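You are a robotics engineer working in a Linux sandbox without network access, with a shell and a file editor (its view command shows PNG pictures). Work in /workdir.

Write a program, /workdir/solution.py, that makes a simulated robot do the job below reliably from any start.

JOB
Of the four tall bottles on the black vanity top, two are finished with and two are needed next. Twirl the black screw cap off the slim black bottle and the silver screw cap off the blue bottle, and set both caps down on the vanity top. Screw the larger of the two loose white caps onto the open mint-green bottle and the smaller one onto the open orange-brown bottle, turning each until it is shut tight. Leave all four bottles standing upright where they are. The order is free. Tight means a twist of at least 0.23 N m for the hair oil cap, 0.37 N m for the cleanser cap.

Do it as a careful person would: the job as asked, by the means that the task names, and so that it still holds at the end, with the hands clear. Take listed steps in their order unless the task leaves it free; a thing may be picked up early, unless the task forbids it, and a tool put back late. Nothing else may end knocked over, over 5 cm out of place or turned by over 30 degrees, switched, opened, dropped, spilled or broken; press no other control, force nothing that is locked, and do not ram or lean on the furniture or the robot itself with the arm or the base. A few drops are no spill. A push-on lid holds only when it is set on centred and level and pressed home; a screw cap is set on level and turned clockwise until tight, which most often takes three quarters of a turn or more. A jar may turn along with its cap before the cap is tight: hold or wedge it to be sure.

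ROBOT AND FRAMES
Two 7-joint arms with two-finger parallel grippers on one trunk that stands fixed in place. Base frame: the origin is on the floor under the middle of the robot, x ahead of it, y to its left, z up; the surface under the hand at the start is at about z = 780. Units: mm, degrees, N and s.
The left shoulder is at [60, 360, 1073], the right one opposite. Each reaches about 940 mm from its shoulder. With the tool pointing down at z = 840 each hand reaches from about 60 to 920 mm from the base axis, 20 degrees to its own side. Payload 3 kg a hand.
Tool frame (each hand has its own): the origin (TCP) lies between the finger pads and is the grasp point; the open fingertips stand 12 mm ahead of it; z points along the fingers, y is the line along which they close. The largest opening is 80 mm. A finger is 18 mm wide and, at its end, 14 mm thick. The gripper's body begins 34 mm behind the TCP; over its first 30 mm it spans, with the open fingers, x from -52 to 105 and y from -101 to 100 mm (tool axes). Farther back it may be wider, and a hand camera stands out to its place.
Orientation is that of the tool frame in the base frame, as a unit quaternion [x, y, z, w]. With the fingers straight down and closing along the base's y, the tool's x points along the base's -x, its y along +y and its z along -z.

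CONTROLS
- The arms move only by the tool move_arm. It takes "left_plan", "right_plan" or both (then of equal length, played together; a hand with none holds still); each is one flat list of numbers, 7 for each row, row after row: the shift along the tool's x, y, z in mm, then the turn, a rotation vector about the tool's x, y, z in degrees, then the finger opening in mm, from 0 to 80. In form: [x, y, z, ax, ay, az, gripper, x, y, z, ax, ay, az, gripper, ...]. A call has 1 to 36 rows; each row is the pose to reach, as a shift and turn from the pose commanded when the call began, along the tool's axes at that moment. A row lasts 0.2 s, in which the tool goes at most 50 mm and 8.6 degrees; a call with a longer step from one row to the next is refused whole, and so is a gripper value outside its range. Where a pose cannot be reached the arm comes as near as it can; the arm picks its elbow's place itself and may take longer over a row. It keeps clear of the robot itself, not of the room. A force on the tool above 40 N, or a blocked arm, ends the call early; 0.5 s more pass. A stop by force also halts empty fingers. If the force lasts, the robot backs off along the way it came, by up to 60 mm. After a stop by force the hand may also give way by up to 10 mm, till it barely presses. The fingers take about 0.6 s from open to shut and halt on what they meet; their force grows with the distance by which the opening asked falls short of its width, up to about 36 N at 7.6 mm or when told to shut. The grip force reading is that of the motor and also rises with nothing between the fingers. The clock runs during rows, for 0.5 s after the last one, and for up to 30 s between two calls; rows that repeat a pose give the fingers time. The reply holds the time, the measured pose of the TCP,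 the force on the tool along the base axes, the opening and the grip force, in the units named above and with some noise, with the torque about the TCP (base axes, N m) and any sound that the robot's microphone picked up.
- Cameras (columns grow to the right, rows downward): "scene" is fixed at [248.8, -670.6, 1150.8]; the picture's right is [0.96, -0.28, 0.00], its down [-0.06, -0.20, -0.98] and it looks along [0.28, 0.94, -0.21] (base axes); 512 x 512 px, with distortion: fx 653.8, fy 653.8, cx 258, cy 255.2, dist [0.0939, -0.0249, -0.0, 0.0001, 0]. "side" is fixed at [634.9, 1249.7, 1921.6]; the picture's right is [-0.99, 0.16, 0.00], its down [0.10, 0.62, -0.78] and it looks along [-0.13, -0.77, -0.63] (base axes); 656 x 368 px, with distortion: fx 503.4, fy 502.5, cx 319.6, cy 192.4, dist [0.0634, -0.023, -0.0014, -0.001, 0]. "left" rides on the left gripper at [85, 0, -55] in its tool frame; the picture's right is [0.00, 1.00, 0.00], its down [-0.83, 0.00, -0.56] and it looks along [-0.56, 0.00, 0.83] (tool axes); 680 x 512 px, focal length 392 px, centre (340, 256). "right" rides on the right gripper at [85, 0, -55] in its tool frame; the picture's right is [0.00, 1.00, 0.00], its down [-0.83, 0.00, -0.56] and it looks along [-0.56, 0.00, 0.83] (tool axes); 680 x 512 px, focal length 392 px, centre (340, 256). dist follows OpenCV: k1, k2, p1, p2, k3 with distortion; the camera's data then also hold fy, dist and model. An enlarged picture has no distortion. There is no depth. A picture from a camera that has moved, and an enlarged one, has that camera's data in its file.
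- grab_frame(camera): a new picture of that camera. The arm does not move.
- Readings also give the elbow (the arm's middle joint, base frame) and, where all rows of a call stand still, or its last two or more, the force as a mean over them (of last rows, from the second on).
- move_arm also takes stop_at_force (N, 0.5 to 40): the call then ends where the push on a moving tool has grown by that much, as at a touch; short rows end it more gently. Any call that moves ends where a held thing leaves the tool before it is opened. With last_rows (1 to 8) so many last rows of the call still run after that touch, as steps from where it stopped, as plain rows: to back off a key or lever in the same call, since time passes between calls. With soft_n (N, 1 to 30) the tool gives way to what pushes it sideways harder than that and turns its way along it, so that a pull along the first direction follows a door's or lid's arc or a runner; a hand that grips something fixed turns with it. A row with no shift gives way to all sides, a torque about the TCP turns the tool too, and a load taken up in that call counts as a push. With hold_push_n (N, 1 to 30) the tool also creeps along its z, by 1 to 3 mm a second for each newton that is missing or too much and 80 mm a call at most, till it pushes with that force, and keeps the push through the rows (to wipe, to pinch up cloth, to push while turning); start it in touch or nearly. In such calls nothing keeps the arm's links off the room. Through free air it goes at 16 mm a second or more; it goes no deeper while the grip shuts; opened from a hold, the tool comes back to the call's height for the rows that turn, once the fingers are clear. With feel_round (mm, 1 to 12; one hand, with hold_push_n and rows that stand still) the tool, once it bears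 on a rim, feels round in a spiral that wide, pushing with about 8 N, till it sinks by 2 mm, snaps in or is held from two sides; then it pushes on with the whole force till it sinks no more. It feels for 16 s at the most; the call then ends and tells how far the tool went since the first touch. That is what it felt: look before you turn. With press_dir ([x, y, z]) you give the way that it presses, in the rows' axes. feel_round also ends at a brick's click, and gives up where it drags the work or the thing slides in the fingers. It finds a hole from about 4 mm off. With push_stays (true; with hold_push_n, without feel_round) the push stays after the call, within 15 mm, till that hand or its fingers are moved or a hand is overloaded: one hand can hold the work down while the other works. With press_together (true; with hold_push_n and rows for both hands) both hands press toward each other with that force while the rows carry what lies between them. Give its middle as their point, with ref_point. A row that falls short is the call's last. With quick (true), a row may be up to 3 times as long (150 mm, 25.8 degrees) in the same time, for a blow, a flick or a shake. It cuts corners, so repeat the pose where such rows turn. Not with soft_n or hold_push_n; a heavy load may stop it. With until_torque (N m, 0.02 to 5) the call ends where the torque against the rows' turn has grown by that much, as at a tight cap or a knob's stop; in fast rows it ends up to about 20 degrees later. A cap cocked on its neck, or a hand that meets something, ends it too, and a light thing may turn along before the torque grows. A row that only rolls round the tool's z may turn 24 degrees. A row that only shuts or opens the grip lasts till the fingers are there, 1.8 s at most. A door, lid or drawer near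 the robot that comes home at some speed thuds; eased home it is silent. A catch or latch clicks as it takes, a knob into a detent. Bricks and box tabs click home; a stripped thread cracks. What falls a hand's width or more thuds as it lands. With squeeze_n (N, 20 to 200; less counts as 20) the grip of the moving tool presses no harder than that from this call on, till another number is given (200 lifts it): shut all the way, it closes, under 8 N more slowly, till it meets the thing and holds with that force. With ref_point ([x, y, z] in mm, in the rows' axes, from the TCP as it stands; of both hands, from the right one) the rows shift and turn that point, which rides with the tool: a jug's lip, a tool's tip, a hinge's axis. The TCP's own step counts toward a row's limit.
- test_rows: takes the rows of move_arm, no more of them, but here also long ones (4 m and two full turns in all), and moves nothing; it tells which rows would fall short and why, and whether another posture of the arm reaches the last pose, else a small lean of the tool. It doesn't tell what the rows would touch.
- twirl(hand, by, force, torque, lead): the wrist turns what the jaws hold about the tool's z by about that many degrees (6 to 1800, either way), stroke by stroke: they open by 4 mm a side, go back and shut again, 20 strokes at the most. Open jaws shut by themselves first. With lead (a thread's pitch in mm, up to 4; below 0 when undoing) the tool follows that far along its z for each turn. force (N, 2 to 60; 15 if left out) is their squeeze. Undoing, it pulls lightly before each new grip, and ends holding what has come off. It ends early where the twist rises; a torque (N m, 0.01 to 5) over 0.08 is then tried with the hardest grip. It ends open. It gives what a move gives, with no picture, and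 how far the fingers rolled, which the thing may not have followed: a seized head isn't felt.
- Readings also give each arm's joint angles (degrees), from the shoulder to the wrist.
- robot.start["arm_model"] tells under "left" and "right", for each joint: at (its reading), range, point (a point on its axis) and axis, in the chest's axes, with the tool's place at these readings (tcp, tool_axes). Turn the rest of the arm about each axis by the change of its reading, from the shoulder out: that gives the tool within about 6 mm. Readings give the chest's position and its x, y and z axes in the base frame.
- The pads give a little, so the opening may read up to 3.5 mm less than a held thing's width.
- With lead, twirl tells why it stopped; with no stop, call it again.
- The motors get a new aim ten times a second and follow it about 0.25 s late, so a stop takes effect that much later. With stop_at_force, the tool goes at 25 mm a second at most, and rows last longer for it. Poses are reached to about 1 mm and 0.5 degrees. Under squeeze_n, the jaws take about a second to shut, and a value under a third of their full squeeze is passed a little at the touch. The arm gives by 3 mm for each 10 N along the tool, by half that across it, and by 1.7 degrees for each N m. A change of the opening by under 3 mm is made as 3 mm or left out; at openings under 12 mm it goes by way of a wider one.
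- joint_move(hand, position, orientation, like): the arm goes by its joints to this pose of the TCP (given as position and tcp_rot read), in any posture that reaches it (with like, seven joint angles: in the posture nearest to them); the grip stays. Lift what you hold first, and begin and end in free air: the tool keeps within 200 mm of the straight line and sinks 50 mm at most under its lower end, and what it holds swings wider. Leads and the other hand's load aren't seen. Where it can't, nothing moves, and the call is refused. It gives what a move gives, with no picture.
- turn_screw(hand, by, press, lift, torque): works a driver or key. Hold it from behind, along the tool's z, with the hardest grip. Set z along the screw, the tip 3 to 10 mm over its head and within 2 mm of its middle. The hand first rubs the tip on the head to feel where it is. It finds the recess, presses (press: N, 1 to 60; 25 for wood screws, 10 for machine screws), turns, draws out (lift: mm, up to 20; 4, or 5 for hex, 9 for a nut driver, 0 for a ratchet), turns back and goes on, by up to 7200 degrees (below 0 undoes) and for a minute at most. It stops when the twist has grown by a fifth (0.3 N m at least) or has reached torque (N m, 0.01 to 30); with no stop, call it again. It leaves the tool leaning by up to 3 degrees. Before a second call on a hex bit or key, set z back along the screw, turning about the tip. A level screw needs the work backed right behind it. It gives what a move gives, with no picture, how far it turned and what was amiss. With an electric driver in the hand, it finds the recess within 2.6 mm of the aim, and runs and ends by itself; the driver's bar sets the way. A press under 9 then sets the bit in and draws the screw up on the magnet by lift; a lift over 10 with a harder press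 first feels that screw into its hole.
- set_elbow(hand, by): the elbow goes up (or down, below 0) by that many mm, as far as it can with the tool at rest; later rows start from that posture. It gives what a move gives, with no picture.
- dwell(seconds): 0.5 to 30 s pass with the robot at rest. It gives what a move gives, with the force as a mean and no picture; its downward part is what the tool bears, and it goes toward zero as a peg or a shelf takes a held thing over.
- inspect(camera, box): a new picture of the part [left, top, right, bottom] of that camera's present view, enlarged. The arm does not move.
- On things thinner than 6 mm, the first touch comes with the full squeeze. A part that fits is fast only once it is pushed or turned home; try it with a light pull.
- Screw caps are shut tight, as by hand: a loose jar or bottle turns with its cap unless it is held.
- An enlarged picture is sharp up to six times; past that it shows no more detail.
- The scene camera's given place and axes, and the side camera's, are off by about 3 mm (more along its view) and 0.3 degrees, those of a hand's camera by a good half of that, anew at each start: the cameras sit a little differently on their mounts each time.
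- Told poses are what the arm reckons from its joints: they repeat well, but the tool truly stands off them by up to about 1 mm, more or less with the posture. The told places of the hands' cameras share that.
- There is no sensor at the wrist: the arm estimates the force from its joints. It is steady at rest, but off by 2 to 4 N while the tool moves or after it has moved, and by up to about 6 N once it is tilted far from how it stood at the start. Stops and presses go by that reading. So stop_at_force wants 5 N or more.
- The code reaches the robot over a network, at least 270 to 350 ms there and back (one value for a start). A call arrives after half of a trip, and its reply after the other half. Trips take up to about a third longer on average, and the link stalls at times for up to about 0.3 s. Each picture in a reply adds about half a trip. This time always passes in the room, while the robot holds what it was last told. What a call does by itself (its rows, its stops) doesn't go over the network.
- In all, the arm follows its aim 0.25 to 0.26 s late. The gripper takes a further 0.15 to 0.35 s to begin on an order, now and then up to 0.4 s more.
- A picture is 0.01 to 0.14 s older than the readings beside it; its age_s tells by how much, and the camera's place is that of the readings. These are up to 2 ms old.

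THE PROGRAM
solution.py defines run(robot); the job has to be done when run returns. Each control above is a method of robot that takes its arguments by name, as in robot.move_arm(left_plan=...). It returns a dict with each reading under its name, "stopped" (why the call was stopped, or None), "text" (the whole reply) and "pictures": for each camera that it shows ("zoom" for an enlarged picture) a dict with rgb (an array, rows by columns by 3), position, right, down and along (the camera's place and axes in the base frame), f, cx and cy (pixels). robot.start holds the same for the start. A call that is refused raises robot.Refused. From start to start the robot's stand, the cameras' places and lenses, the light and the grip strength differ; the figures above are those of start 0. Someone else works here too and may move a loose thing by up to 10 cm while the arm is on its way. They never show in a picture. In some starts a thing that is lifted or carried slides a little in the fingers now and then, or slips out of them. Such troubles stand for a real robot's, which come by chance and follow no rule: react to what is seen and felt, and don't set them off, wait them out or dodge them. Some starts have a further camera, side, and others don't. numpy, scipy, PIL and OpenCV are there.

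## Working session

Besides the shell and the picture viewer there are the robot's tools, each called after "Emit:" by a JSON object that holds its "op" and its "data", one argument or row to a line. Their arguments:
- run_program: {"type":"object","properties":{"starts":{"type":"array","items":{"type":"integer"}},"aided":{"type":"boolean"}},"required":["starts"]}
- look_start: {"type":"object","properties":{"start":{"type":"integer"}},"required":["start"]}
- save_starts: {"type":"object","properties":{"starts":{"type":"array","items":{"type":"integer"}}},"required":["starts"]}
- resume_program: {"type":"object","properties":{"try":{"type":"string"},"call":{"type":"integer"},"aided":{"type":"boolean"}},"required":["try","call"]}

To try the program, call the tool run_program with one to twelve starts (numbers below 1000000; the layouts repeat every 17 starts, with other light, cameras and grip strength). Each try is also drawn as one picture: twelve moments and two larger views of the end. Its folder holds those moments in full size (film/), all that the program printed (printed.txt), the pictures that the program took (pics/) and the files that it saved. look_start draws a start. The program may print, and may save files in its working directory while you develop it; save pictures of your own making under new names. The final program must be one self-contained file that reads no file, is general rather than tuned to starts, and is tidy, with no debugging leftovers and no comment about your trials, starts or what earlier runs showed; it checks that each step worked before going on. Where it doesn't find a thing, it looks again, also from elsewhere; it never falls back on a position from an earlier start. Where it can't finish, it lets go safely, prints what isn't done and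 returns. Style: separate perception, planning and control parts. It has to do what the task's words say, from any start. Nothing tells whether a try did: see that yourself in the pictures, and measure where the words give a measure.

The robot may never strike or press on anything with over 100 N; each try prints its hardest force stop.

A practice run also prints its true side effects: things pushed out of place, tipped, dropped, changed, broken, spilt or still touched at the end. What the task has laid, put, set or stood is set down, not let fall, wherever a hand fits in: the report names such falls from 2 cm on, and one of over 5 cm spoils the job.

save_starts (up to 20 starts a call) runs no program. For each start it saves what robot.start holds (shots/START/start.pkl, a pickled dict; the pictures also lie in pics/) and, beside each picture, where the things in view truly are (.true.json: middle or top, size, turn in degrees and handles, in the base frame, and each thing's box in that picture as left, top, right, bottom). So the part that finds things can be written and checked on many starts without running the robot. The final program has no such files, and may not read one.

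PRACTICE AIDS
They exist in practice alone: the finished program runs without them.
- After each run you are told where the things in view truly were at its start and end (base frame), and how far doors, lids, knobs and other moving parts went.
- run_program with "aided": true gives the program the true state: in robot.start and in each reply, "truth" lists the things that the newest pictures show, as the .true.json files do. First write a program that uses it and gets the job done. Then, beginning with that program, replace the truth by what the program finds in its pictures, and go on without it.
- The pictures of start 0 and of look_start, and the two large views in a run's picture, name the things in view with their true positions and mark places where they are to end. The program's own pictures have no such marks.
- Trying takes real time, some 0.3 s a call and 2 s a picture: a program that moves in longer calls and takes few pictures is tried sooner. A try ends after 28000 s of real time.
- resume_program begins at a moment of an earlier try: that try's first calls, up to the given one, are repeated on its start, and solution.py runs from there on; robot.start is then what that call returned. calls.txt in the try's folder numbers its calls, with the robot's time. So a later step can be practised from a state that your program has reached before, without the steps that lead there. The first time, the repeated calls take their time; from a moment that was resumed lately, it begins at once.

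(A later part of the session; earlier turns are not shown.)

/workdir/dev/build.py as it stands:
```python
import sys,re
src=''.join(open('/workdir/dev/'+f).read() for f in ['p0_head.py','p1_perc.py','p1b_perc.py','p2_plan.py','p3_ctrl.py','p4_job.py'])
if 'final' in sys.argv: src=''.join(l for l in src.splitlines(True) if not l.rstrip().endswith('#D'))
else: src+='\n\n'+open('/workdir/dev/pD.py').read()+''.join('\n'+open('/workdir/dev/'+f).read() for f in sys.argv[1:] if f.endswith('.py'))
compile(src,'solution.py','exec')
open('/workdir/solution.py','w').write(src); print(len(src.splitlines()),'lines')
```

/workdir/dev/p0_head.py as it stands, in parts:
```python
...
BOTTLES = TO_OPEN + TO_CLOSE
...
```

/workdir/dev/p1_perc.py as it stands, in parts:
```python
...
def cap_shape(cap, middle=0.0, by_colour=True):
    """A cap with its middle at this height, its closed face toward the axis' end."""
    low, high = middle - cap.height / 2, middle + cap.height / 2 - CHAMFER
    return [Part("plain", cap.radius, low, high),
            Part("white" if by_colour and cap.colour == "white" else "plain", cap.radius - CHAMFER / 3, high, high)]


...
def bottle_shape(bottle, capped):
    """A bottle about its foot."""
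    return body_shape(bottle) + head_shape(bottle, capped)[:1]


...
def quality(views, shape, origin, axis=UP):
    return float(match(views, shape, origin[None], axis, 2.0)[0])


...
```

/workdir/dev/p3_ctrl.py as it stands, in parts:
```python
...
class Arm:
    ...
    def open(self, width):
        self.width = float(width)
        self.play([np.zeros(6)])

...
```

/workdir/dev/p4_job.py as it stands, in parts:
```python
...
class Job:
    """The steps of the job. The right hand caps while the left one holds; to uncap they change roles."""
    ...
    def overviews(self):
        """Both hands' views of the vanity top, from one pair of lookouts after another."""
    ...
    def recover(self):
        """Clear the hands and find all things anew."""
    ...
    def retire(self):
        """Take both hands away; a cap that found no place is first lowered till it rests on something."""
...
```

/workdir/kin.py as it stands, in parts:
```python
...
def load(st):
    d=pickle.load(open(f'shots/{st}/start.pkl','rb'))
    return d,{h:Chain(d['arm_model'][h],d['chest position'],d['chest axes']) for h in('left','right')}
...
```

```bash
cd /workdir/dev && cat > x7.py <<'E'
def run(robot):
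    job = Job(robot); job.recover(); s = job.scene
    for views in job.overviews():
        print('scores', [round(quality(views, bottle_shape(b, s.capped[b]), s.feet[b]), 2) for b in BOTTLES], [round(quality(views, cap_shape(c), m), 2) for c, m in s.middles.items()])
    job.recover()
    job.retire()
E
python3 build.py x7.py
```

```text
1333 lines
```

```bash
cd /workdir && python3 - <<'E'
import json,glob
for s in range(17):
    fs=glob.glob(f'shots/{s}/**/*.true.json',recursive=True)
    d={}
    for f in fs:
        j=json.load(open(f))
        for t in (j if isinstance(j,list) else j.get('things',[])):
            d[t['name']]=t.get('centre') or t.get('middle')
    print(s,d.get('styling gel bottle'),d.get('hair oil bottle'),d.get('brush holder'),d.get('claw clip'))
E
```

```text
0 [556.0, 278.0, 861.0] [594.0, -111.0, 856.0] None None
1 [625.0, 113.0, 861.0] [594.0, -276.0, 856.0] [896.0, 298.0, 1183.0] None
2 [615.0, 113.0, 861.0] [570.0, -275.0, 856.0] [892.0, 288.0, 1183.0] None
3 [596.0, 167.0, 861.0] [556.0, -221.0, 856.0] None None
4 [587.0, 209.0, 861.0] [621.0, -180.0, 856.0] None None
5 [622.0, 193.0, 861.0] [633.0, -197.0, 856.0] [870.0, 407.0, 1183.0] [889.0, -487.0, 997.0]
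6 [549.0, 271.0, 861.0] [583.0, -118.0, 856.0] [785.0, 499.0, 1183.0] None
7 [624.0, 184.0, 861.0] [650.0, -205.0, 856.0] None None
8 [637.0, 189.0, 861.0] [630.0, -201.0, 856.0] [896.0, 390.0, 1183.0] None
9 [552.0, 285.0, 861.0] [588.0, -103.0, 856.0] [787.0, 513.0, 1183.0] None
10 [639.0, 125.0, 861.0] [629.0, -265.0, 856.0] [899.0, 324.0, 1183.0] None
11 [594.0, 182.0, 861.0] [599.0, -208.0, 856.0] [846.0, 391.0, 1183.0] None
12 [610.0, 173.0, 861.0] [621.0, -217.0, 856.0] None None
13 [590.0, 227.0, 861.0] [603.0, -163.0, 856.0] None None
14 [586.0, 263.0, 861.0] [622.0, -125.0, 856.0] [820.0, 493.0, 1183.0] None
15 [597.0, 245.0, 861.0] [622.0, -145.0, 856.0] None None
16 [647.0, 172.0, 861.0] [623.0, -217.0, 856.0] None None
```

Emit:
{"op": "run_program", "data": {
  "starts": [9,2,3,10],
  "aided": true
}}

```text
start 9: the program ran to its end; ended at 96 s after 56 calls; force stops 0; side effects: none; picture: runs/039_start9/film.png
truly, at the start (base frame, mm): styling gel bottle middle [552.0, 285.0, 861.0], turned -85.0 degrees; toner bottle middle [564.0, 155.0, 851.0], turned -85.0 degrees; cleanser bottle middle [576.0, 26.0, 863.0], turned -85.0 degrees; hair oil bottle middle [588.0, -103.0, 856.0], turned -85.0 degrees; styling gel cap middle [552.0, 285.0, 932.0], turned -85.0 degrees; buffing brush middle [751.0, 507.0, 1224.0], turned -85.0 degrees; liner brush middle [748.0, 545.0, 1223.0], turned -85.0 degrees; brush holder middle [787.0, 513.0, 1183.0], turned -85.0 degrees; brow pencil cap middle [776.0, 541.0, 1063.0], turned -85.0 degrees; trinket box lid middle [789.0, 500.0, 1029.0], turned to -0.0 degrees (shut 0.0, open 95.0); powder brush middle [778.0, 478.0, 1232.0], turned -85.0 degrees; lip gloss cap middle [793.0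, 550.0, 1069.0], turned -85.0 degrees; blush brush middle [801.0, 501.0, 1228.0], turned -85.0 degrees; trinket box middle [789.0, 500.0, 996.0], turned -85.0 degrees; brow brush middle [796.0, 550.0, 1224.0], turned -85.0 degrees; serum cap middle [756.0, 475.0, 906.0], turned -85.0 degrees
truly, at the end (base frame, mm): styling gel bottle middle [552.0, 285.0, 861.0], turned -85.0 degrees; toner bottle middle [564.0, 155.0, 851.0], turned -85.0 degrees; cleanser bottle middle [576.0, 26.0, 863.0], turned -85.0 degrees; hair oil bottle middle [588.0, -103.0, 856.0], turned -85.0 degrees; styling gel cap middle [552.0, 285.0, 932.0], turned -85.0 degrees; toner cap middle [564.0, 155.0, 914.0], turned -85.0 degrees; lily hair clip middle [805.0, -460.0, 1095.0], turned -128.0 degrees; buffing brush middle [751.0, 507.0, 1224.0], turned -85.0 degrees; mini claw clip middle [791.0, -484.0, 1177.0], turned -128.0 degrees; rose hair clip middle [831.0, -419.0, 1163.0], turned -128.0 degrees; powder brush middle [778.0, 478.0, 1232.0], turned -85.0 degrees; liner brush middle [748.0, 545.0, 1223.0], turned -85.0 degrees; brush holder middle [787.0, 513.0, 1183.0], turned -85.0 degrees; lily hair clip middle [827.0, -435.0, 1042.0], turned -128.0 degrees; trinket box lid middle [789.0, 500.0, 1029.0], turned to -0.0 degrees (shut 0.0, open 95.0); mini claw clip middle [838.0, -425.0, 1088.0], turned -128.0 degrees
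truly, parts that move: trinket box lid turns from 0 (shut) to 95 (open) degrees: -0 at the start, -0 to -0 on the way, -0 at the end; claw clip jaw turns from 0 (shut) to 38 (open) degrees: -0 at the start, -0 to -0 on the way, -0 at the end; mirror power key slides from 0 (shut) to 2 (open) mm: -0 at the start, -0 to -0 on the way, -0 at the end; mirror dimmer key slides from 0 (shut) to 2 (open) mm: -0 at the start, -0 to -0 on the way, -0 at the end; mirror colour key slides from 0 (shut) to 2 (open) mm: -0 at the start, -0 to -0 on the way, -0 at the end; end vanity drawer slides from 0 (shut) to 281 (open) mm: 0 at the start, 0 to 0 on the way, 0 at the end
scores [0.8, 0.92, 0.94, 0.85] [0.98, 0.98]
scores [0.81, 0.88, 0.97, 0.95] [0.95, 0.96]
scores [0.28, 0.84, 0.92, 0.83] [0.98, 0.97]
scores [0.8, 0.91, 0.0, 0.9] [0.0, 0.0]

start 2: the program ran to its end; ended at 98 s after 57 calls; force stops 0; side effects: none; picture: runs/039_start2/film.png
truly, at the start (base frame, mm): styling gel bottle middle [615.0, 113.0, 861.0], turned -97.0 degrees; toner bottle middle [600.0, -16.0, 851.0], turned -97.0 degrees; cleanser bottle middle [585.0, -146.0, 863.0], turned -97.0 degrees; hair oil bottle middle [570.0, -275.0, 856.0], turned -97.0 degrees; styling gel cap middle [615.0, 113.0, 932.0], turned -97.0 degrees; toner cap middle [600.0, -16.0, 914.0], turned -97.0 degrees; trinket box middle [891.0, 274.0, 996.0], turned -97.0 degrees; serum cap middle [853.0, 256.0, 906.0], turned -97.0 degrees; cuticle oil cap middle [867.0, 152.0, 864.0], turned -97.0 degrees; brush holder middle [892.0, 288.0, 1183.0], turned -97.0 degrees; buffing brush middle [856.0, 289.0, 1224.0], turned -97.0 degrees; rose hair clip middle [743.0, -634.0, 1163.0], turned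 -140.0 degrees; powder brush middle [876.0, 255.0, 1232.0], turned -97.0 degrees; rose hair clip middle [775.0, -604.0, 1259.0], turned -140.0 degrees; lily hair clip middle [827.0, -568.0, 1105.0], turned -140.0 degrees; blush brush middle [903.0, 273.0, 1228.0], turned -97.0 degrees
truly, at the end (base frame, mm): styling gel bottle middle [615.0, 113.0, 861.0], turned -97.0 degrees; toner bottle middle [600.0, -16.0, 851.0], turned -97.0 degrees; cleanser bottle middle [585.0, -146.0, 863.0], turned -97.0 degrees; hair oil bottle middle [570.0, -275.0, 856.0], turned -97.0 degrees; styling gel cap middle [615.0, 113.0, 932.0], turned -97.0 degrees; hair oil cap middle [480.0, -265.0, 793.0], turned -97.0 degrees; buffing brush middle [856.0, 289.0, 1224.0], turned -97.0 degrees; potted succulent middle [742.0, -480.0, 880.0], turned -97.0 degrees; brush holder middle [892.0, 288.0, 1183.0], turned -97.0 degrees; cleanser cap middle [495.0, -136.0, 799.0], turned -97.0 degrees; toner cap middle [600.0, -16.0, 914.0], turned -97.0 degrees; rose hair clip middle [743.0, -634.0, 1163.0], turned -140.0 degrees; powder brush middle [876.0, 255.0, 1232.0], turned -97.0 degrees; lily hair clip middle [827.0, -568.0, 1105.0], turned -140.0 degrees; lily hair clip middle [708.0, -668.0, 1095.0], turned -140.0 degrees; cherry lip oil cap middle [800.0, -343.0, 848.0], turned -97.0 degrees
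truly, parts that move: claw clip jaw turns from 0 (shut) to 38 (open) degrees: -0 at the start, -0 to -0 on the way, -0 at the end; mirror power key slides from 0 (shut) to 2 (open) mm: -0 at the start, -0 to -0 on the way, -0 at the end; mirror dimmer key slides from 0 (shut) to 2 (open) mm: -0 at the start, -0 to -0 on the way, -0 at the end; mirror colour key slides from 0 (shut) to 2 (open) mm: -0 at the start, -0 to -0 on the way, -0 at the end; claw clip jaw turns from 0 (shut) to 38 (open) degrees: -0 at the start, -0 to -0 on the way, -0 at the end; claw clip jaw turns from 0 (shut) to 38 (open) degrees: -0 at the start, -0 to -0 on the way, -0 at the end; wide vanity drawer slides from 0 (shut) to 281 (open) mm: 24 at the start, 24 to 24 on the way, 24 at the end; contour palette lid turns from 0 (shut) to 130 (open) degrees: -0 at the start, -0 to -0 on the way, -0 at the end
scores [0.76, 0.87, 0.97, 0.81] [0.98, 0.98]
scores [0.82, 0.88, 0.96, 0.81] [0.94, 0.96]
scores [0.74, 0.84, 0.92, 0.0] [0.92, 0.97]
scores [0.82, 0.0, 0.89, 0.65] [0.98, 0.0]

start 3: the program ran to its end; ended at 93 s after 56 calls; force stops 0; side effects: none; picture: runs/039_start3/film.png
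truly, at the start (base frame, mm): styling gel bottle middle [596.0, 167.0, 861.0], turned -96.0 degrees; toner bottle middle [583.0, 38.0, 851.0], turned -96.0 degrees; cleanser bottle middle [569.0, -92.0, 863.0], turned -96.0 degrees; hair oil bottle middle [556.0, -221.0, 856.0], turned -96.0 degrees; styling gel cap middle [596.0, 167.0, 932.0], turned -96.0 degrees; trinket box lid middle [870.0, 331.0, 1029.0], turned to -0.0 degrees (shut 0.0, open 95.0); brow pencil cap middle [865.0, 374.0, 1063.0], turned -96.0 degrees; trinket box middle [870.0, 331.0, 996.0], turned -96.0 degrees; toner cap middle [583.0, 38.0, 914.0], turned -96.0 degrees; serum cap middle [833.0, 313.0, 906.0], turned -96.0 degrees; brow pencil middle [868.0, 404.0, 1021.0], turned -96.0 degrees; rose hair clip middle [733.0, -578.0, 1163.0], turned -139.0 degrees; lily hair clip middle [699.0, -613.0, 1095.0], turned -139.0 degrees; pencil tub middle [880.0, 427.0, 1007.0], turned -96.0 degrees; night cream cap middle [842.0, 362.0, 891.0], turned -96.0 degrees; cuticle oil cap middle [848.0, 209.0, 864.0], turned -96.0 degrees
truly, at the end (base frame, mm): styling gel bottle middle [596.0, 167.0, 861.0], turned -96.0 degrees; toner bottle middle [583.0, 38.0, 851.0], turned -96.0 degrees; cleanser bottle middle [569.0, -92.0, 863.0], turned -96.0 degrees; hair oil bottle middle [556.0, -221.0, 856.0], turned -96.0 degrees; styling gel cap middle [596.0, 167.0, 932.0], turned -96.0 degrees; rose hair clip middle [733.0, -578.0, 1163.0], turned -139.0 degrees; potted succulent middle [731.0, -425.0, 880.0], turned -96.0 degrees; lily hair clip middle [699.0, -613.0, 1095.0], turned -139.0 degrees; mini claw clip middle [774.0, -555.0, 1118.0], turned -139.0 degrees; mini claw clip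 middle [739.0, -585.0, 1088.0], turned -139.0 degrees; lily hair clip middle [726.0, -593.0, 1042.0], turned -139.0 degrees; lily hair clip middle [816.0, -511.0, 1105.0], turned -139.0 degrees; rose hair clip middle [766.0, -547.0, 1259.0], turned -139.0 degrees; hair oil cap middle [466.0, -213.0, 793.0], turned -96.0 degrees; mini claw clip middle [775.0, -556.0, 1050.0], turned -139.0 degrees; claw clip jaw middle [768.0, -555.0, 1020.0], turned to -0.0 degrees (shut 0.0, open 38.0)
truly, parts that move: trinket box lid turns from 0 (shut) to 95 (open) degrees: -0 at the start, -0 to -0 on the way, -0 at the end; claw clip jaw turns from 0 (shut) to 38 (open) degrees: -0 at the start, -0 to -0 on the way, -0 at the end; mirror power key slides from 0 (shut) to 2 (open) mm: -0 at the start, -0 to -0 on the way, -0 at the end; mirror dimmer key slides from 0 (shut) to 2 (open) mm: -0 at the start, -0 to -0 on the way, -0 at the end; mirror colour key slides from 0 (shut) to 2 (open) mm: -0 at the start, -0 to -0 on the way, -0 at the end; wide vanity drawer slides from 0 (shut) to 281 (open) mm: 24 at the start, 24 to 24 on the way, 24 at the end; contour palette lid turns from 0 (shut) to 130 (open) degrees: -0 at the start, -0 to -0 on the way, -0 at the end; end vanity drawer slides from 0 (shut) to 281 (open) mm: 0 at the start, 0 to 0 on the way, 0 at the end
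scores [0.8, 0.87, 0.94, 0.73] [0.99, 0.98]
scores [0.84, 0.85, 0.95, 0.81] [0.96, 0.97]
scores [0.71, 0.78, 0.9, 0.66] [0.95, 0.96]
scores [0.77, 0.0, 0.06, 0.64] [0.0, 0.0]

start 10: the program ran to its end; ended at 95 s after 56 calls; force stops 0; side effects: none; picture: runs/039_start10/film.png
truly, at the start (base frame, mm): styling gel bottle middle [639.0, 125.0, 861.0], turned -92.0 degrees; toner bottle middle [635.0, -5.0, 851.0], turned -92.0 degrees; cleanser bottle middle [632.0, -135.0, 863.0], turned -92.0 degrees; hair oil bottle middle [629.0, -265.0, 856.0], turned -92.0 degrees; styling gel cap middle [639.0, 125.0, 932.0], turned -92.0 degrees; toner cap middle [635.0, -5.0, 914.0], turned -92.0 degrees; hair oil cap middle [539.0, -264.0, 793.0], turned -92.0 degrees; buffing brush middle [863.0, 322.0, 1224.0], turned -92.0 degrees; powder brush middle [886.0, 290.0, 1232.0], turned -91.0 degrees; trinket box lid middle [899.0, 310.0, 1029.0], turned to -0.0 degrees (shut 0.0, open 95.0); liner brush middle [864.0, 359.0, 1223.0], turned -91.0 degrees; brush holder middle [899.0, 324.0, 1183.0], turned -91.0 degrees; serum cap middle [863.0, 289.0, 906.0], turned -92.0 degrees; brow pencil cap middle [891.0, 352.0, 1063.0], turned -91.0 degrees; cleanser cap middle [542.0, -134.0, 799.0], turned -92.0 degrees; trinket box middle [899.0, 310.0, 996.0], turned -92.0 degrees
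truly, at the end (base frame, mm): styling gel bottle middle [639.0, 125.0, 861.0], turned -92.0 degrees; toner bottle middle [635.0, -5.0, 851.0], turned -92.0 degrees; cleanser bottle middle [632.0, -135.0, 863.0], turned -92.0 degrees; hair oil bottle middle [629.0, -265.0, 856.0], turned -92.0 degrees; styling gel cap middle [639.0, 125.0, 932.0], turned -92.0 degrees; hair oil cap middle [539.0, -264.0, 793.0], turned -92.0 degrees; buffing brush middle [863.0, 322.0, 1224.0], turned -92.0 degrees; brow pencil cap middle [891.0, 352.0, 1063.0], turned -91.0 degrees; cleanser cap middle [542.0, -134.0, 799.0], turned -92.0 degrees; brush holder middle [899.0, 324.0, 1183.0], turned -91.0 degrees; eyeshadow brush middle [888.0, 362.0, 1238.0], turned -91.0 degrees; powder brush middle [886.0, 290.0, 1232.0], turned -91.0 degrees; trinket box lid middle [899.0, 310.0, 1029.0], turned to -0.0 degrees (shut 0.0, open 95.0); lip gloss cap middle [909.0, 359.0, 1069.0], turned -91.0 degrees; toner cap middle [635.0, -5.0, 914.0], turned -92.0 degrees; trinket box middle [899.0, 310.0, 996.0], turned -92.0 degrees
truly, parts that move: trinket box lid turns from 0 (shut) to 95 (open) degrees: -0 at the start, -0 to -0 on the way, -0 at the end; mirror dimmer key slides from 0 (shut) to 2 (open) mm: -0 at the start, -0 to -0 on the way, -0 at the end; mirror power key slides from 0 (shut) to 2 (open) mm: -0 at the start, -0 to -0 on the way, -0 at the end; mirror colour key slides from 0 (shut) to 2 (open) mm: -0 at the start, -0 to -0 on the way, -0 at the end; wide vanity drawer slides from 0 (shut) to 281 (open) mm: 24 at the start, 24 to 24 on the way, 24 at the end; contour palette lid turns from 0 (shut) to 130 (open) degrees: -0 at the start, -0 to -0 on the way, -0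 at the end; end vanity drawer slides from 0 (shut) to 281 (open) mm: 0 at the start, 0 to 0 on the way, 0 at the end
scores [0.75, 0.82, 0.94, 0.83] [0.95, 0.94]
scores [0.8, 0.92, 0.96, 0.91] [0.87, 0.9]
scores [0.71, 0.86, 0.89, 0.82] [0.91, 0.97]
scores [0.82, 0.0, 0.94, 0.77] [0.98, 0.62]
```

```bash
cd /workdir/dev && python3 build.py final && cp ../solution.py final_v2.py && mkdir -p bak2 && cp p0_head.py p1_perc.py p1b_perc.py p2_plan.py p3_ctrl.py p4_job.py bak2/ && grep -nE "log\(|truth|#D|open\(['\"]|error_of" ../solution.py | grep -v "np.log"; python3 -m pyflakes ../solution.py 2>&1 | head; python3 -c "
import random
random.seed(77)
res=list(range(17)); random.shuffle(res)
print([17*random.randrange(35000,58000)+r for r in res+res[:7]])"
```

```text
1273 lines
python3.13: No module named pyflakes
[871932, 691195, 701528, 877591, 811449, 696879, 779665, 774090, 660347, 643559, 901922, 740028, 892462, 856627, 709175, 720674, 701785, 635037, 640093, 706475, 983382, 907006, 838795, 926630]
```

Emit:
{"op": "run_program", "data": {
  "starts": [871932,691195,701528,877591,811449,696879,779665,774090,660347,643559,901922,740028]
}}

```text
start 871932: the program ran to its end; ended at 518 s after 228 calls; force stops 0; side effects: none; picture: runs/040_start871932/film.png
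truly, at the start (base frame, mm): styling gel bottle middle [615.0, 113.0, 861.0], turned -97.0 degrees; toner bottle middle [600.0, -16.0, 851.0], turned -97.0 degrees; cleanser bottle middle [585.0, -146.0, 863.0], turned -97.0 degrees; hair oil bottle middle [570.0, -275.0, 856.0], turned -97.0 degrees; styling gel cap middle [615.0, 113.0, 932.0], turned -97.0 degrees; toner cap middle [600.0, -16.0, 914.0], turned -97.0 degrees; hair oil cap middle [480.0, -265.0, 793.0], turned -97.0 degrees; cleanser cap middle [495.0, -136.0, 799.0], turned -97.0 degrees; buffing brush middle [856.0, 289.0, 1224.0], turned -97.0 degrees; powder brush middle [876.0, 255.0, 1232.0], turned -97.0 degrees; potted succulent middle [742.0, -480.0, 880.0], turned -97.0 degrees; liner brush middle [860.0, 326.0, 1223.0], turned -97.0 degrees; brush holder middle [892.0, 288.0, 1183.0], turned -97.0 degrees; glass plate middle [629.0, -90.0, 782.0], turned -95.0 degrees; blush brush middle [903.0, 273.0, 1228.0], turned -97.0 degrees; trinket box lid middle [891.0, 274.0, 1029.0], turned to -0.0 degrees (shut 0.0, open 95.0)
truly, at the end (base frame, mm): styling gel bottle middle [615.0, 113.0, 861.0], turned -97.0 degrees; toner bottle middle [600.0, -17.0, 851.0], turned -96.0 degrees; cleanser bottle middle [585.0, -146.0, 863.0], turned -97.0 degrees; hair oil bottle middle [570.0, -275.0, 856.0], turned -96.0 degrees; hair oil cap middle [570.0, -275.0, 924.0], turned 161.0 degrees; cleanser cap middle [585.0, -146.0, 937.0], turned 164.0 degrees; buffing brush middle [856.0, 289.0, 1224.0], turned -97.0 degrees; liner brush middle [860.0, 326.0, 1223.0], turned -97.0 degrees; potted succulent middle [742.0, -480.0, 880.0], turned -97.0 degrees; brow pencil cap middle [886.0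, 317.0, 1063.0], turned -97.0 degrees; brush holder middle [892.0, 288.0, 1183.0], turned -97.0 degrees; black perfume bottle middle [870.0, 456.0, 1177.0], turned -97.0 degrees; eyeshadow brush middle [885.0, 327.0, 1238.0], turned -97.0 degrees; eye pencil middle [878.0, 399.0, 1026.0], turned -97.0 degrees; rose hair clip middle [743.0, -634.0, 1163.0], turned -140.0 degrees; styling gel cap middle [529.0, 122.0, 797.0], turned -127.0 degrees
truly, parts that move: trinket box lid turns from 0 (shut) to 95 (open) degrees: -0 at the start, -0 to -0 on the way, -0 at the end; end vanity drawer slides from 0 (shut) to 281 (open) mm: 0 at the start, 0 to 0 on the way, 0 at the end; claw clip jaw turns from 0 (shut) to 38 (open) degrees: -0 at the start, -0 to -0 on the way, -0 at the end; mirror power key slides from 0 (shut) to 2 (open) mm: -0 at the start, -0 to -0 on the way, -0 at the end; mirror dimmer key slides from 0 (shut) to 2 (open) mm: -0 at the start, -0 to -0 on the way, -0 at the end; mirror colour key slides from 0 (shut) to 2 (open) mm: -0 at the start, -0 to -0 on the way, -0 at the end; wide vanity drawer slides from 0 (shut) to 281 (open) mm: 24 at the start, 24 to 24 on the way, 24 at the end; contour palette lid turns from 0 (shut) to 130 (open) degrees: -0 at the start, -0 to -0 on the way, -0 at the end
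The large white cap bore a twist of 0.55 N m.
The small white cap bore a twist of 0.36 N m.
Done: two bottles uncapped, two shut tight.

start 691195: the program ran to its end; ended at 540 s after 233 calls; force stops 0; side effects: none; picture: runs/040_start691195/film.png
truly, at the start (base frame, mm): styling gel bottle middle [552.0, 285.0, 861.0], turned -85.0 degrees; toner bottle middle [564.0, 155.0, 851.0], turned -85.0 degrees; cleanser bottle middle [576.0, 26.0, 863.0], turned -85.0 degrees; hair oil bottle middle [588.0, -103.0, 856.0], turned -85.0 degrees; styling gel cap middle [552.0, 285.0, 932.0], turned -85.0 degrees; toner cap middle [564.0, 155.0, 914.0], turned -85.0 degrees; trinket box lid middle [789.0, 499.0, 1029.0], turned to -0.0 degrees (shut 0.0, open 95.0); trinket box middle [789.0, 499.0, 996.0], turned -85.0 degrees; serum cap middle [756.0, 475.0, 906.0], turned -85.0 degrees; brush holder middle [787.0, 513.0, 1183.0], turned -85.0 degrees; cuticle oil cap middle [791.0, 375.0, 864.0], turned -85.0 degrees; blush brush middle [801.0, 501.0, 1228.0], turned -85.0 degrees; night cream cap middle [755.0, 524.0, 891.0], turned -85.0 degrees; serum bottle middle [756.0, 475.0, 857.0], turned -85.0 degrees; cuticle oil bottle middle [791.0, 375.0, 834.0], turned -85.0 degrees; wedge perfume bottle middle [796.0, 335.0, 822.0], turned -85.0 degrees
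truly, at the end (base frame, mm): styling gel bottle middle [552.0, 286.0, 861.0], turned -85.0 degrees; toner bottle middle [564.0, 156.0, 851.0], turned -85.0 degrees; cleanser bottle middle [573.0, 26.0, 863.0], turned -85.0 degrees; hair oil bottle middle [588.0, -104.0, 856.0], turned -85.0 degrees; hair oil cap middle [588.0, -104.0, 924.0], turned 171.0 degrees; styling gel cap middle [465.0, 278.0, 797.0], turned -119.0 degrees; claw clip middle [725.0, -561.0, 1011.0], turned -128.0 degrees; claw clip jaw middle [717.0, -577.0, 1018.0], turned to -0.0 degrees (shut 0.0, open 38.0); setting spray cap middle [478.0, -589.0, 909.0], turned -128.0 degrees; mini claw clip middle [815.0, -452.0, 998.0], turned -128.0 degrees; dahlia hair clip middle [455.0, -415.0, 796.0], turned -128.0 degrees; trinket box middle [789.0, 499.0, 996.0], turned -85.0 degrees; cleanser cap middle [573.0, 26.0, 937.0], turned 164.0 degrees; serum cap middle [756.0, 475.0, 906.0], turned -85.0 degrees; claw clip jaw middle [861.0, -389.0, 1020.0], turned to -0.0 degrees (shut 0.0, open 38.0); toner cap middle [476.0, 148.0, 800.0], turned -124.0 degrees
truly, parts that move: trinket box lid turns from 0 (shut) to 95 (open) degrees: -0 at the start, -0 to -0 on the way, -0 at the end; claw clip jaw turns from 0 (shut) to 38 (open) degrees: -0 at the start, -0 to -0 on the way, -0 at the end; mirror power key slides from 0 (shut) to 2 (open) mm: -0 at the start, -0 to -0 on the way, -0 at the end; mirror dimmer key slides from 0 (shut) to 2 (open) mm: -0 at the start, -0 to -0 on the way, -0 at the end; mirror colour key slides from 0 (shut) to 2 (open) mm: -0 at the start, -0 to -0 on the way, -0 at the end; wide vanity drawer slides from 0 (shut) to 281 (open) mm: 24 at the start, 24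 to 24 on the way, 24 at the end; end vanity drawer slides from 0 (shut) to 281 (open) mm: 0 at the start, 0 to 0 on the way, 0 at the end; lash case lid turns from 0 (shut) to 100 (open) degrees: -0 at the start, -0 to -0 on the way, -0 at the end
The large white cap bore a twist of 0.51 N m.
The small white cap bore a twist of 0.43 N m.
Done: two bottles uncapped, two shut tight.

start 701528: the program ran to its end; ended at 540 s after 247 calls; force stops 0; side effects: none; picture: runs/040_start701528/film.png
truly, at the start (base frame, mm): styling gel bottle middle [549.0, 271.0, 861.0], turned -85.0 degrees; toner bottle middle [560.0, 141.0, 851.0], turned -85.0 degrees; cleanser bottle middle [572.0, 12.0, 863.0], turned -85.0 degrees; hair oil bottle middle [583.0, -118.0, 856.0], turned -85.0 degrees; styling gel cap middle [549.0, 271.0, 932.0], turned -85.0 degrees; toner cap middle [560.0, 141.0, 914.0], turned -85.0 degrees; brow pencil cap middle [773.0, 526.0, 1063.0], turned -85.0 degrees; trinket box lid middle [786.0, 485.0, 1029.0], turned to -0.0 degrees (shut 0.0, open 95.0); trinket box middle [786.0, 485.0, 996.0], turned -85.0 degrees; serum cap middle [753.0, 460.0, 906.0], turned -85.0 degrees; eye pencil middle [748.0, 605.0, 1026.0], turned -85.0 degrees; black perfume bottle middle [729.0, 659.0, 1177.0], turned -85.0 degrees; pencil tub middle [777.0, 580.0, 1007.0], turned -85.0 degrees; eye pencil cap middle [744.0, 641.0, 1073.0], turned -85.0 degrees; hair oil cap middle [494.0, -127.0, 793.0], turned -85.0 degrees; night cream cap middle [752.0, 510.0, 891.0], turned -85.0 degrees
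truly, at the end (base frame, mm): styling gel bottle middle [549.0, 270.0, 861.0], turned -85.0 degrees; toner bottle middle [560.0, 142.0, 851.0], turned -85.0 degrees; cleanser bottle middle [572.0, 13.0, 863.0], turned -85.0 degrees; hair oil bottle middle [583.0, -117.0, 856.0], turned -85.0 degrees; hair oil cap middle [583.0, -117.0, 924.0], turned 158.0 degrees; dahlia hair clip middle [748.0, -532.0, 1074.0], turned -128.0 degrees; lily hair clip middle [799.0, -475.0, 1095.0], turned -128.0 degrees; rose hair clip middle [826.0, -434.0, 1163.0], turned -128.0 degrees; lily hair clip middle [729.0, -562.0, 1193.0], turned -128.0 degrees; mini claw clip middle [786.0, -498.0, 1177.0], turned -128.0 degrees; trinket box lid middle [786.0, 485.0, 1029.0], turned to -0.0 degrees (shut 0.0, open 95.0); claw clip jaw middle [708.0, -594.0, 1139.0], turned to -0.0 degrees (shut 0.0, open 38.0); claw clip middle [698.0, -599.0, 1120.0], turned -128.0 degrees; lily hair clip middle [821.0, -450.0, 1042.0], turned -128.0 degrees; claw clip middle [742.0, -541.0, 1241.0], turned -128.0 degrees; mini claw clip middle [832.0, -440.0, 1088.0], turned -128.0 degrees
truly, parts that move: trinket box lid turns from 0 (shut) to 95 (open) degrees: -0 at the start, -0 to -0 on the way, -0 at the end; claw clip jaw turns from 0 (shut) to 38 (open) degrees: -0 at the start, -0 to -0 on the way, -0 at the end; mirror power key slides from 0 (shut) to 2 (open) mm: -0 at the start, -0 to -0 on the way, -0 at the end; mirror dimmer key slides from 0 (shut) to 2 (open) mm: -0 at the start, -0 to -0 on the way, -0 at the end; mirror colour key slides from 0 (shut) to 2 (open) mm: -0 at the start, -0 to -0 on the way, -0 at the end; end vanity drawer slides from 0 (shut) to 281 (open) mm: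 0 at the start, 0 to 0 on the way, 0 at the end; wide vanity drawer slides from 0 (shut) to 281 (open) mm: 24 at the start, 24 to 24 on the way, 24 at the end; lash case lid turns from 0 (shut) to 100 (open) degrees: -0 at the start, -0 to -0 on the way, -0 at the end
The large white cap bore a twist of 0.54 N m.
The small white cap bore a twist of 0.39 N m.
Done: two bottles uncapped, two shut tight.

start 877591: the program ran to its end; ended at 545 s after 239 calls; force stops 0; side effects: none; picture: runs/040_start877591/film.png
truly, at the start (base frame, mm): styling gel bottle middle [557.0, 278.0, 861.0], turned -85.0 degrees; toner bottle middle [569.0, 148.0, 851.0], turned -85.0 degrees; cleanser bottle middle [581.0, 19.0, 863.0], turned -85.0 degrees; hair oil bottle middle [594.0, -111.0, 856.0], turned -85.0 degrees; styling gel cap middle [557.0, 278.0, 932.0], turned -85.0 degrees; toner cap middle [569.0, 148.0, 914.0], turned -85.0 degrees; cuticle oil cap middle [795.0, 369.0, 864.0], turned -85.0 degrees; trinket box middle [792.0, 493.0, 996.0], turned -85.0 degrees; hair oil cap middle [504.0, -120.0, 793.0], turned -85.0 degrees; serum cap middle [759.0, 468.0, 906.0], turned -85.0 degrees; glass plate middle [612.0, 82.0, 782.0], turned -83.0 degrees; wedge perfume bottle middle [800.0, 328.0, 822.0], turned -85.0 degrees; cuticle oil bottle middle [795.0, 369.0, 834.0], turned -85.0 degrees; potted succulent middle [805.0, -276.0, 880.0], turned -85.0 degrees; cleanser cap middle [492.0, 9.0, 799.0], turned -85.0 degrees; rose hair clip middle [838.0, -425.0, 1163.0], turned -128.0 degrees
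truly, at the end (base frame, mm): styling gel bottle middle [556.0, 277.0, 861.0], turned -85.0 degrees; toner bottle middle [569.0, 148.0, 851.0], turned -84.0 degrees; cleanser bottle middle [581.0, 19.0, 863.0], turned -85.0 degrees; hair oil bottle middle [594.0, -111.0, 856.0], turned -85.0 degrees; hair oil cap middle [594.0, -111.0, 924.0], turned 165.0 degrees; dahlia hair clip middle [761.0, -524.0, 1074.0], turned -128.0 degrees; lily hair clip middle [812.0, -466.0, 1095.0], turned -128.0 degrees; lily hair clip middle [743.0, -554.0, 1193.0], turned -128.0 degrees; rose hair clip middle [838.0, -425.0, 1163.0], turned -128.0 degrees; mini claw clip middle [798.0, -490.0, 1177.0], turned -128.0 degrees; styling gel cap middle [469.0, 269.0, 797.0], turned -123.0 degrees; claw clip middle [755.0, -532.0, 1241.0], turned -128.0 degrees; lily hair clip middle [834.0, -442.0, 1042.0], turned -128.0 degrees; mini claw clip middle [845.0, -432.0, 1088.0], turned -128.0 degrees; claw clip jaw middle [765.0, -529.0, 1264.0], turned to -0.0 degrees (shut 0.0, open 38.0); rose hair clip middle [688.0, -625.0, 1061.0], turned -128.0 degrees
truly, parts that move: claw clip jaw turns from 0 (shut) to 38 (open) degrees: -0 at the start, -0 to -0 on the way, -0 at the end; mirror power key slides from 0 (shut) to 2 (open) mm: -0 at the start, -0 to -0 on the way, -0 at the end; mirror dimmer key slides from 0 (shut) to 2 (open) mm: -0 at the start, -0 to -0 on the way, -0 at the end; mirror colour key slides from 0 (shut) to 2 (open) mm: -0 at the start, -0 to -0 on the way, -0 at the end; end vanity drawer slides from 0 (shut) to 281 (open) mm: 0 at the start, 0 to 0 on the way, 0 at the end; wide vanity drawer slides from 0 (shut) to 281 (open) mm: 24 at the start, 24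 to 24 on the way, 24 at the end; contour palette lid turns from 0 (shut) to 130 (open) degrees: -0 at the start, -0 to -0 on the way, -0 at the end; blush palette lid turns from 0 (shut) to 130 (open) degrees: -0 at the start, -0 to -0 on the way, -0 at the end
The large white cap bore a twist of 0.55 N m.
The small white cap bore a twist of 0.39 N m.
Done: two bottles uncapped, two shut tight.

start 811449: the program ran to its end; ended at 569 s after 261 calls; force stops 0; side effects: none; picture: runs/040_start811449/film.png
truly, at the start (base frame, mm): styling gel bottle middle [622.0, 193.0, 861.0], turned -88.0 degrees; toner bottle middle [625.0, 63.0, 851.0], turned -88.0 degrees; cleanser bottle middle [629.0, -67.0, 863.0], turned -88.0 degrees; hair oil bottle middle [633.0, -197.0, 856.0], turned -88.0 degrees; styling gel cap middle [622.0, 193.0, 932.0], turned -88.0 degrees; toner cap middle [625.0, 63.0, 914.0], turned -88.0 degrees; powder brush middle [859.0, 372.0, 1232.0], turned -88.0 degrees; brush holder middle [870.0, 407.0, 1183.0], turned -88.0 degrees; liner brush middle [833.0, 440.0, 1223.0], turned -88.0 degrees; blush brush middle [883.0, 393.0, 1228.0], turned -88.0 degrees; trinket box lid middle [871.0, 393.0, 1029.0], turned to -0.0 degrees (shut 0.0, open 95.0); brow pencil cap middle [861.0, 434.0, 1063.0], turned -88.0 degrees; trinket box middle [871.0, 393.0, 996.0], turned -88.0 degrees; contour brush middle [907.0, 402.0, 1236.0], turned -88.0 degrees; lip gloss cap middle [879.0, 443.0, 1069.0], turned -88.0 degrees; serum cap middle [837.0, 370.0, 906.0], turned -88.0 degrees
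truly, at the end (base frame, mm): styling gel bottle middle [621.0, 193.0, 861.0], turned -88.0 degrees; toner bottle middle [625.0, 64.0, 851.0], turned -88.0 degrees; cleanser bottle middle [629.0, -66.0, 863.0], turned -89.0 degrees; hair oil bottle middle [633.0, -198.0, 856.0], turned -89.0 degrees; hair oil cap middle [633.0, -198.0, 924.0], turned 161.0 degrees; cleanser cap middle [629.0, -66.0, 937.0], turned 176.0 degrees; buffing brush middle [834.0, 403.0, 1224.0], turned -88.0 degrees; liner brush middle [833.0, 440.0, 1223.0], turned -88.0 degrees; styling gel cap middle [533.0, 189.0, 797.0], turned -131.0 degrees; brush holder middle [870.0, 407.0, 1183.0], turned -88.0 degrees; brow pencil cap middle [861.0, 434.0, 1063.0], turned -88.0 degrees; powder brush middle [859.0, 372.0, 1232.0], turned -88.0 degrees; trinket box lid middle [871.0, 393.0, 1029.0], turned to -0.0 degrees (shut 0.0, open 95.0); eyeshadow brush middle [857.0, 444.0, 1238.0], turned -88.0 degrees; dahlia hair clip middle [480.0, -499.0, 796.0], turned -131.0 degrees; lip gloss cap middle [879.0, 443.0, 1069.0], turned -88.0 degrees
truly, parts that move: trinket box lid turns from 0 (shut) to 95 (open) degrees: -0 at the start, -0 to -0 on the way, -0 at the end; claw clip jaw turns from 0 (shut) to 38 (open) degrees: -0 at the start, -0 to -0 on the way, -0 at the end; mirror dimmer key slides from 0 (shut) to 2 (open) mm: -0 at the start, -0 to -0 on the way, -0 at the end; mirror power key slides from 0 (shut) to 2 (open) mm: -0 at the start, -0 to -0 on the way, -0 at the end; mirror colour key slides from 0 (shut) to 2 (open) mm: -0 at the start, -0 to -0 on the way, -0 at the end; wide vanity drawer slides from 0 (shut) to 281 (open) mm: 24 at the start, 24 to 24 on the way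, 24 at the end; contour palette lid turns from 0 (shut) to 130 (open) degrees: -0 at the start, -0 to -0 on the way, -0 at the end; end vanity drawer slides from 0 (shut) to 281 (open) mm: 0 at the start, 0 to 0 on the way, 0 at the end
The large white cap bore a twist of 0.61 N m.
The small white cap bore a twist of 0.41 N m.
Done: two bottles uncapped, two shut tight.

start 696879: the program ran to its end; ended at 525 s after 227 calls; force stops 0; side effects: none; picture: runs/040_start696879/film.png
truly, at the start (base frame, mm): styling gel bottle middle [597.0, 245.0, 861.0], turned -86.0 degrees; toner bottle middle [605.0, 115.0, 851.0], turned -86.0 degrees; cleanser bottle middle [614.0, -15.0, 863.0], turned -86.0 degrees; hair oil bottle middle [622.0, -145.0, 856.0], turned -86.0 degrees; styling gel cap middle [597.0, 245.0, 932.0], turned -86.0 degrees; toner cap middle [605.0, 115.0, 914.0], turned -86.0 degrees; hair oil cap middle [532.0, -152.0, 793.0], turned -86.0 degrees; trinket box lid middle [838.0, 453.0, 1029.0], turned to -0.0 degrees (shut 0.0, open 95.0); serum cap middle [805.0, 429.0, 906.0], turned -86.0 degrees; potted succulent middle [829.0, -316.0, 880.0], turned -86.0 degrees; cleanser cap middle [524.0, -22.0, 799.0], turned -86.0 degrees; rose hair clip middle [857.0, -466.0, 1163.0], turned -129.0 degrees; cuticle oil cap middle [838.0, 329.0, 864.0], turned -86.0 degrees; lily hair clip middle [830.0, -507.0, 1095.0], turned -129.0 degrees; rose hair clip middle [884.0, -431.0, 1259.0], turned -129.0 degrees; mini claw clip middle [864.0, -473.0, 1088.0], turned -129.0 degrees
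truly, at the end (base frame, mm): styling gel bottle middle [597.0, 244.0, 861.0], turned -86.0 degrees; toner bottle middle [605.0, 115.0, 851.0], turned -86.0 degrees; cleanser bottle middle [618.0, -14.0, 863.0], turned -86.0 degrees; hair oil bottle middle [622.0, -145.0, 856.0], turned -86.0 degrees; hair oil cap middle [622.0, -145.0, 924.0], turned 159.0 degrees; styling gel cap middle [507.0, 239.0, 797.0], turned -117.0 degrees; dahlia hair clip middle [778.0, -563.0, 1074.0], turned -129.0 degrees; lily hair clip middle [830.0, -507.0, 1095.0], turned -129.0 degrees; dahlia hair clip middle [481.0, -453.0, 796.0], turned -129.0 degrees; lily hair clip middle [758.0, -592.0, 1193.0], turned -129.0 degrees; rose hair clip middle [857.0, -466.0, 1163.0], turned -129.0 degrees; mini claw clip middle [816.0, -530.0, 1177.0], turned -129.0 degrees; trinket box middle [838.0, 453.0, 996.0], turned -86.0 degrees; claw clip jaw middle [736.0, -624.0, 1139.0], turned to -0.0 degrees (shut 0.0, open 38.0); cleanser cap middle [618.0, -14.0, 937.0], turned 147.0 degrees; claw clip middle [726.0, -628.0, 1120.0], turned -129.0 degrees
truly, parts that move: trinket box lid turns from 0 (shut) to 95 (open) degrees: -0 at the start, -0 to -0 on the way, -0 at the end; claw clip jaw turns from 0 (shut) to 38 (open) degrees: -0 at the start, -0 to -0 on the way, -0 at the end; mirror power key slides from 0 (shut) to 2 (open) mm: -0 at the start, -0 to -0 on the way, -0 at the end; mirror dimmer key slides from 0 (shut) to 2 (open) mm: -0 at the start, -0 to -0 on the way, -0 at the end; mirror colour key slides from 0 (shut) to 2 (open) mm: -0 at the start, -0 to -0 on the way, -0 at the end; wide vanity drawer slides from 0 (shut) to 281 (open) mm: 24 at the start, 24 to 24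 on the way, 24 at the end; contour palette lid turns from 0 (shut) to 130 (open) degrees: -0 at the start, -0 to -0 on the way, -0 at the end; end vanity drawer slides from 0 (shut) to 281 (open) mm: 0 at the start, 0 to 0 on the way, 0 at the end
The large white cap bore a twist of 0.57 N m.
The small white cap bore a twist of 0.42 N m.
Done: two bottles uncapped, two shut tight.

start 779665: the program ran to its end; ended at 513 s after 222 calls; force stops 0; side effects: none; picture: runs/040_start779665/film.png
truly, at the start (base frame, mm): styling gel bottle middle [594.0, 182.0, 861.0], turned -89.0 degrees; toner bottle middle [595.0, 52.0, 851.0], turned -89.0 degrees; cleanser bottle middle [597.0, -78.0, 863.0], turned -89.0 degrees; hair oil bottle middle [599.0, -208.0, 856.0], turned -89.0 degrees; styling gel cap middle [594.0, 182.0, 932.0], turned -89.0 degrees; toner cap middle [595.0, 52.0, 914.0], turned -89.0 degrees; trinket box lid middle [846.0, 377.0, 1029.0], turned to -0.0 degrees (shut 0.0, open 95.0); brow pencil cap middle [836.0, 419.0, 1063.0], turned -89.0 degrees; lily hair clip middle [811.0, -558.0, 1042.0], turned -132.0 degrees; potted succulent middle [796.0, -390.0, 880.0], turned -89.0 degrees; claw clip jaw middle [848.0, -515.0, 1020.0], turned to -0.0 degrees (shut 0.0, open 38.0); trinket box middle [846.0, 377.0, 996.0], turned -89.0 degrees; lip gloss cap middle [854.0, 427.0, 1069.0], turned -89.0 degrees; claw clip middle [851.0, -503.0, 997.0], turned -132.0 degrees; mini claw clip middle [798.0, -574.0, 998.0], turned -132.0 degrees; serum cap middle [811.0, 355.0, 906.0], turned -89.0 degrees
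truly, at the end (base frame, mm): styling gel bottle middle [594.0, 182.0, 861.0], turned -89.0 degrees; toner bottle middle [595.0, 52.0, 851.0], turned -89.0 degrees; cleanser bottle middle [597.0, -78.0, 863.0], turned -90.0 degrees; hair oil bottle middle [600.0, -208.0, 856.0], turned -90.0 degrees; hair oil cap middle [600.0, -208.0, 924.0], turned 151.0 degrees; buffing brush middle [809.0, 388.0, 1224.0], turned -89.0 degrees; cleanser cap middle [597.0, -78.0, 937.0], turned 157.0 degrees; liner brush middle [809.0, 425.0, 1223.0], turned -89.0 degrees; brush holder middle [846.0, 391.0, 1183.0], turned -89.0 degrees; brow pencil cap middle [836.0, 419.0, 1063.0], turned -89.0 degrees; powder brush middle [834.0, 357.0, 1232.0], turned -89.0 degrees; trinket box lid middle [846.0, 377.0, 1029.0], turned to -0.0 degrees (shut 0.0, open 95.0); eyeshadow brush middle [833.0, 429.0, 1238.0], turned -89.0 degrees; lip gloss cap middle [854.0, 427.0, 1069.0], turned -89.0 degrees; blush brush middle [858.0, 378.0, 1228.0], turned -89.0 degrees; trinket box middle [846.0, 377.0, 996.0], turned -89.0 degrees
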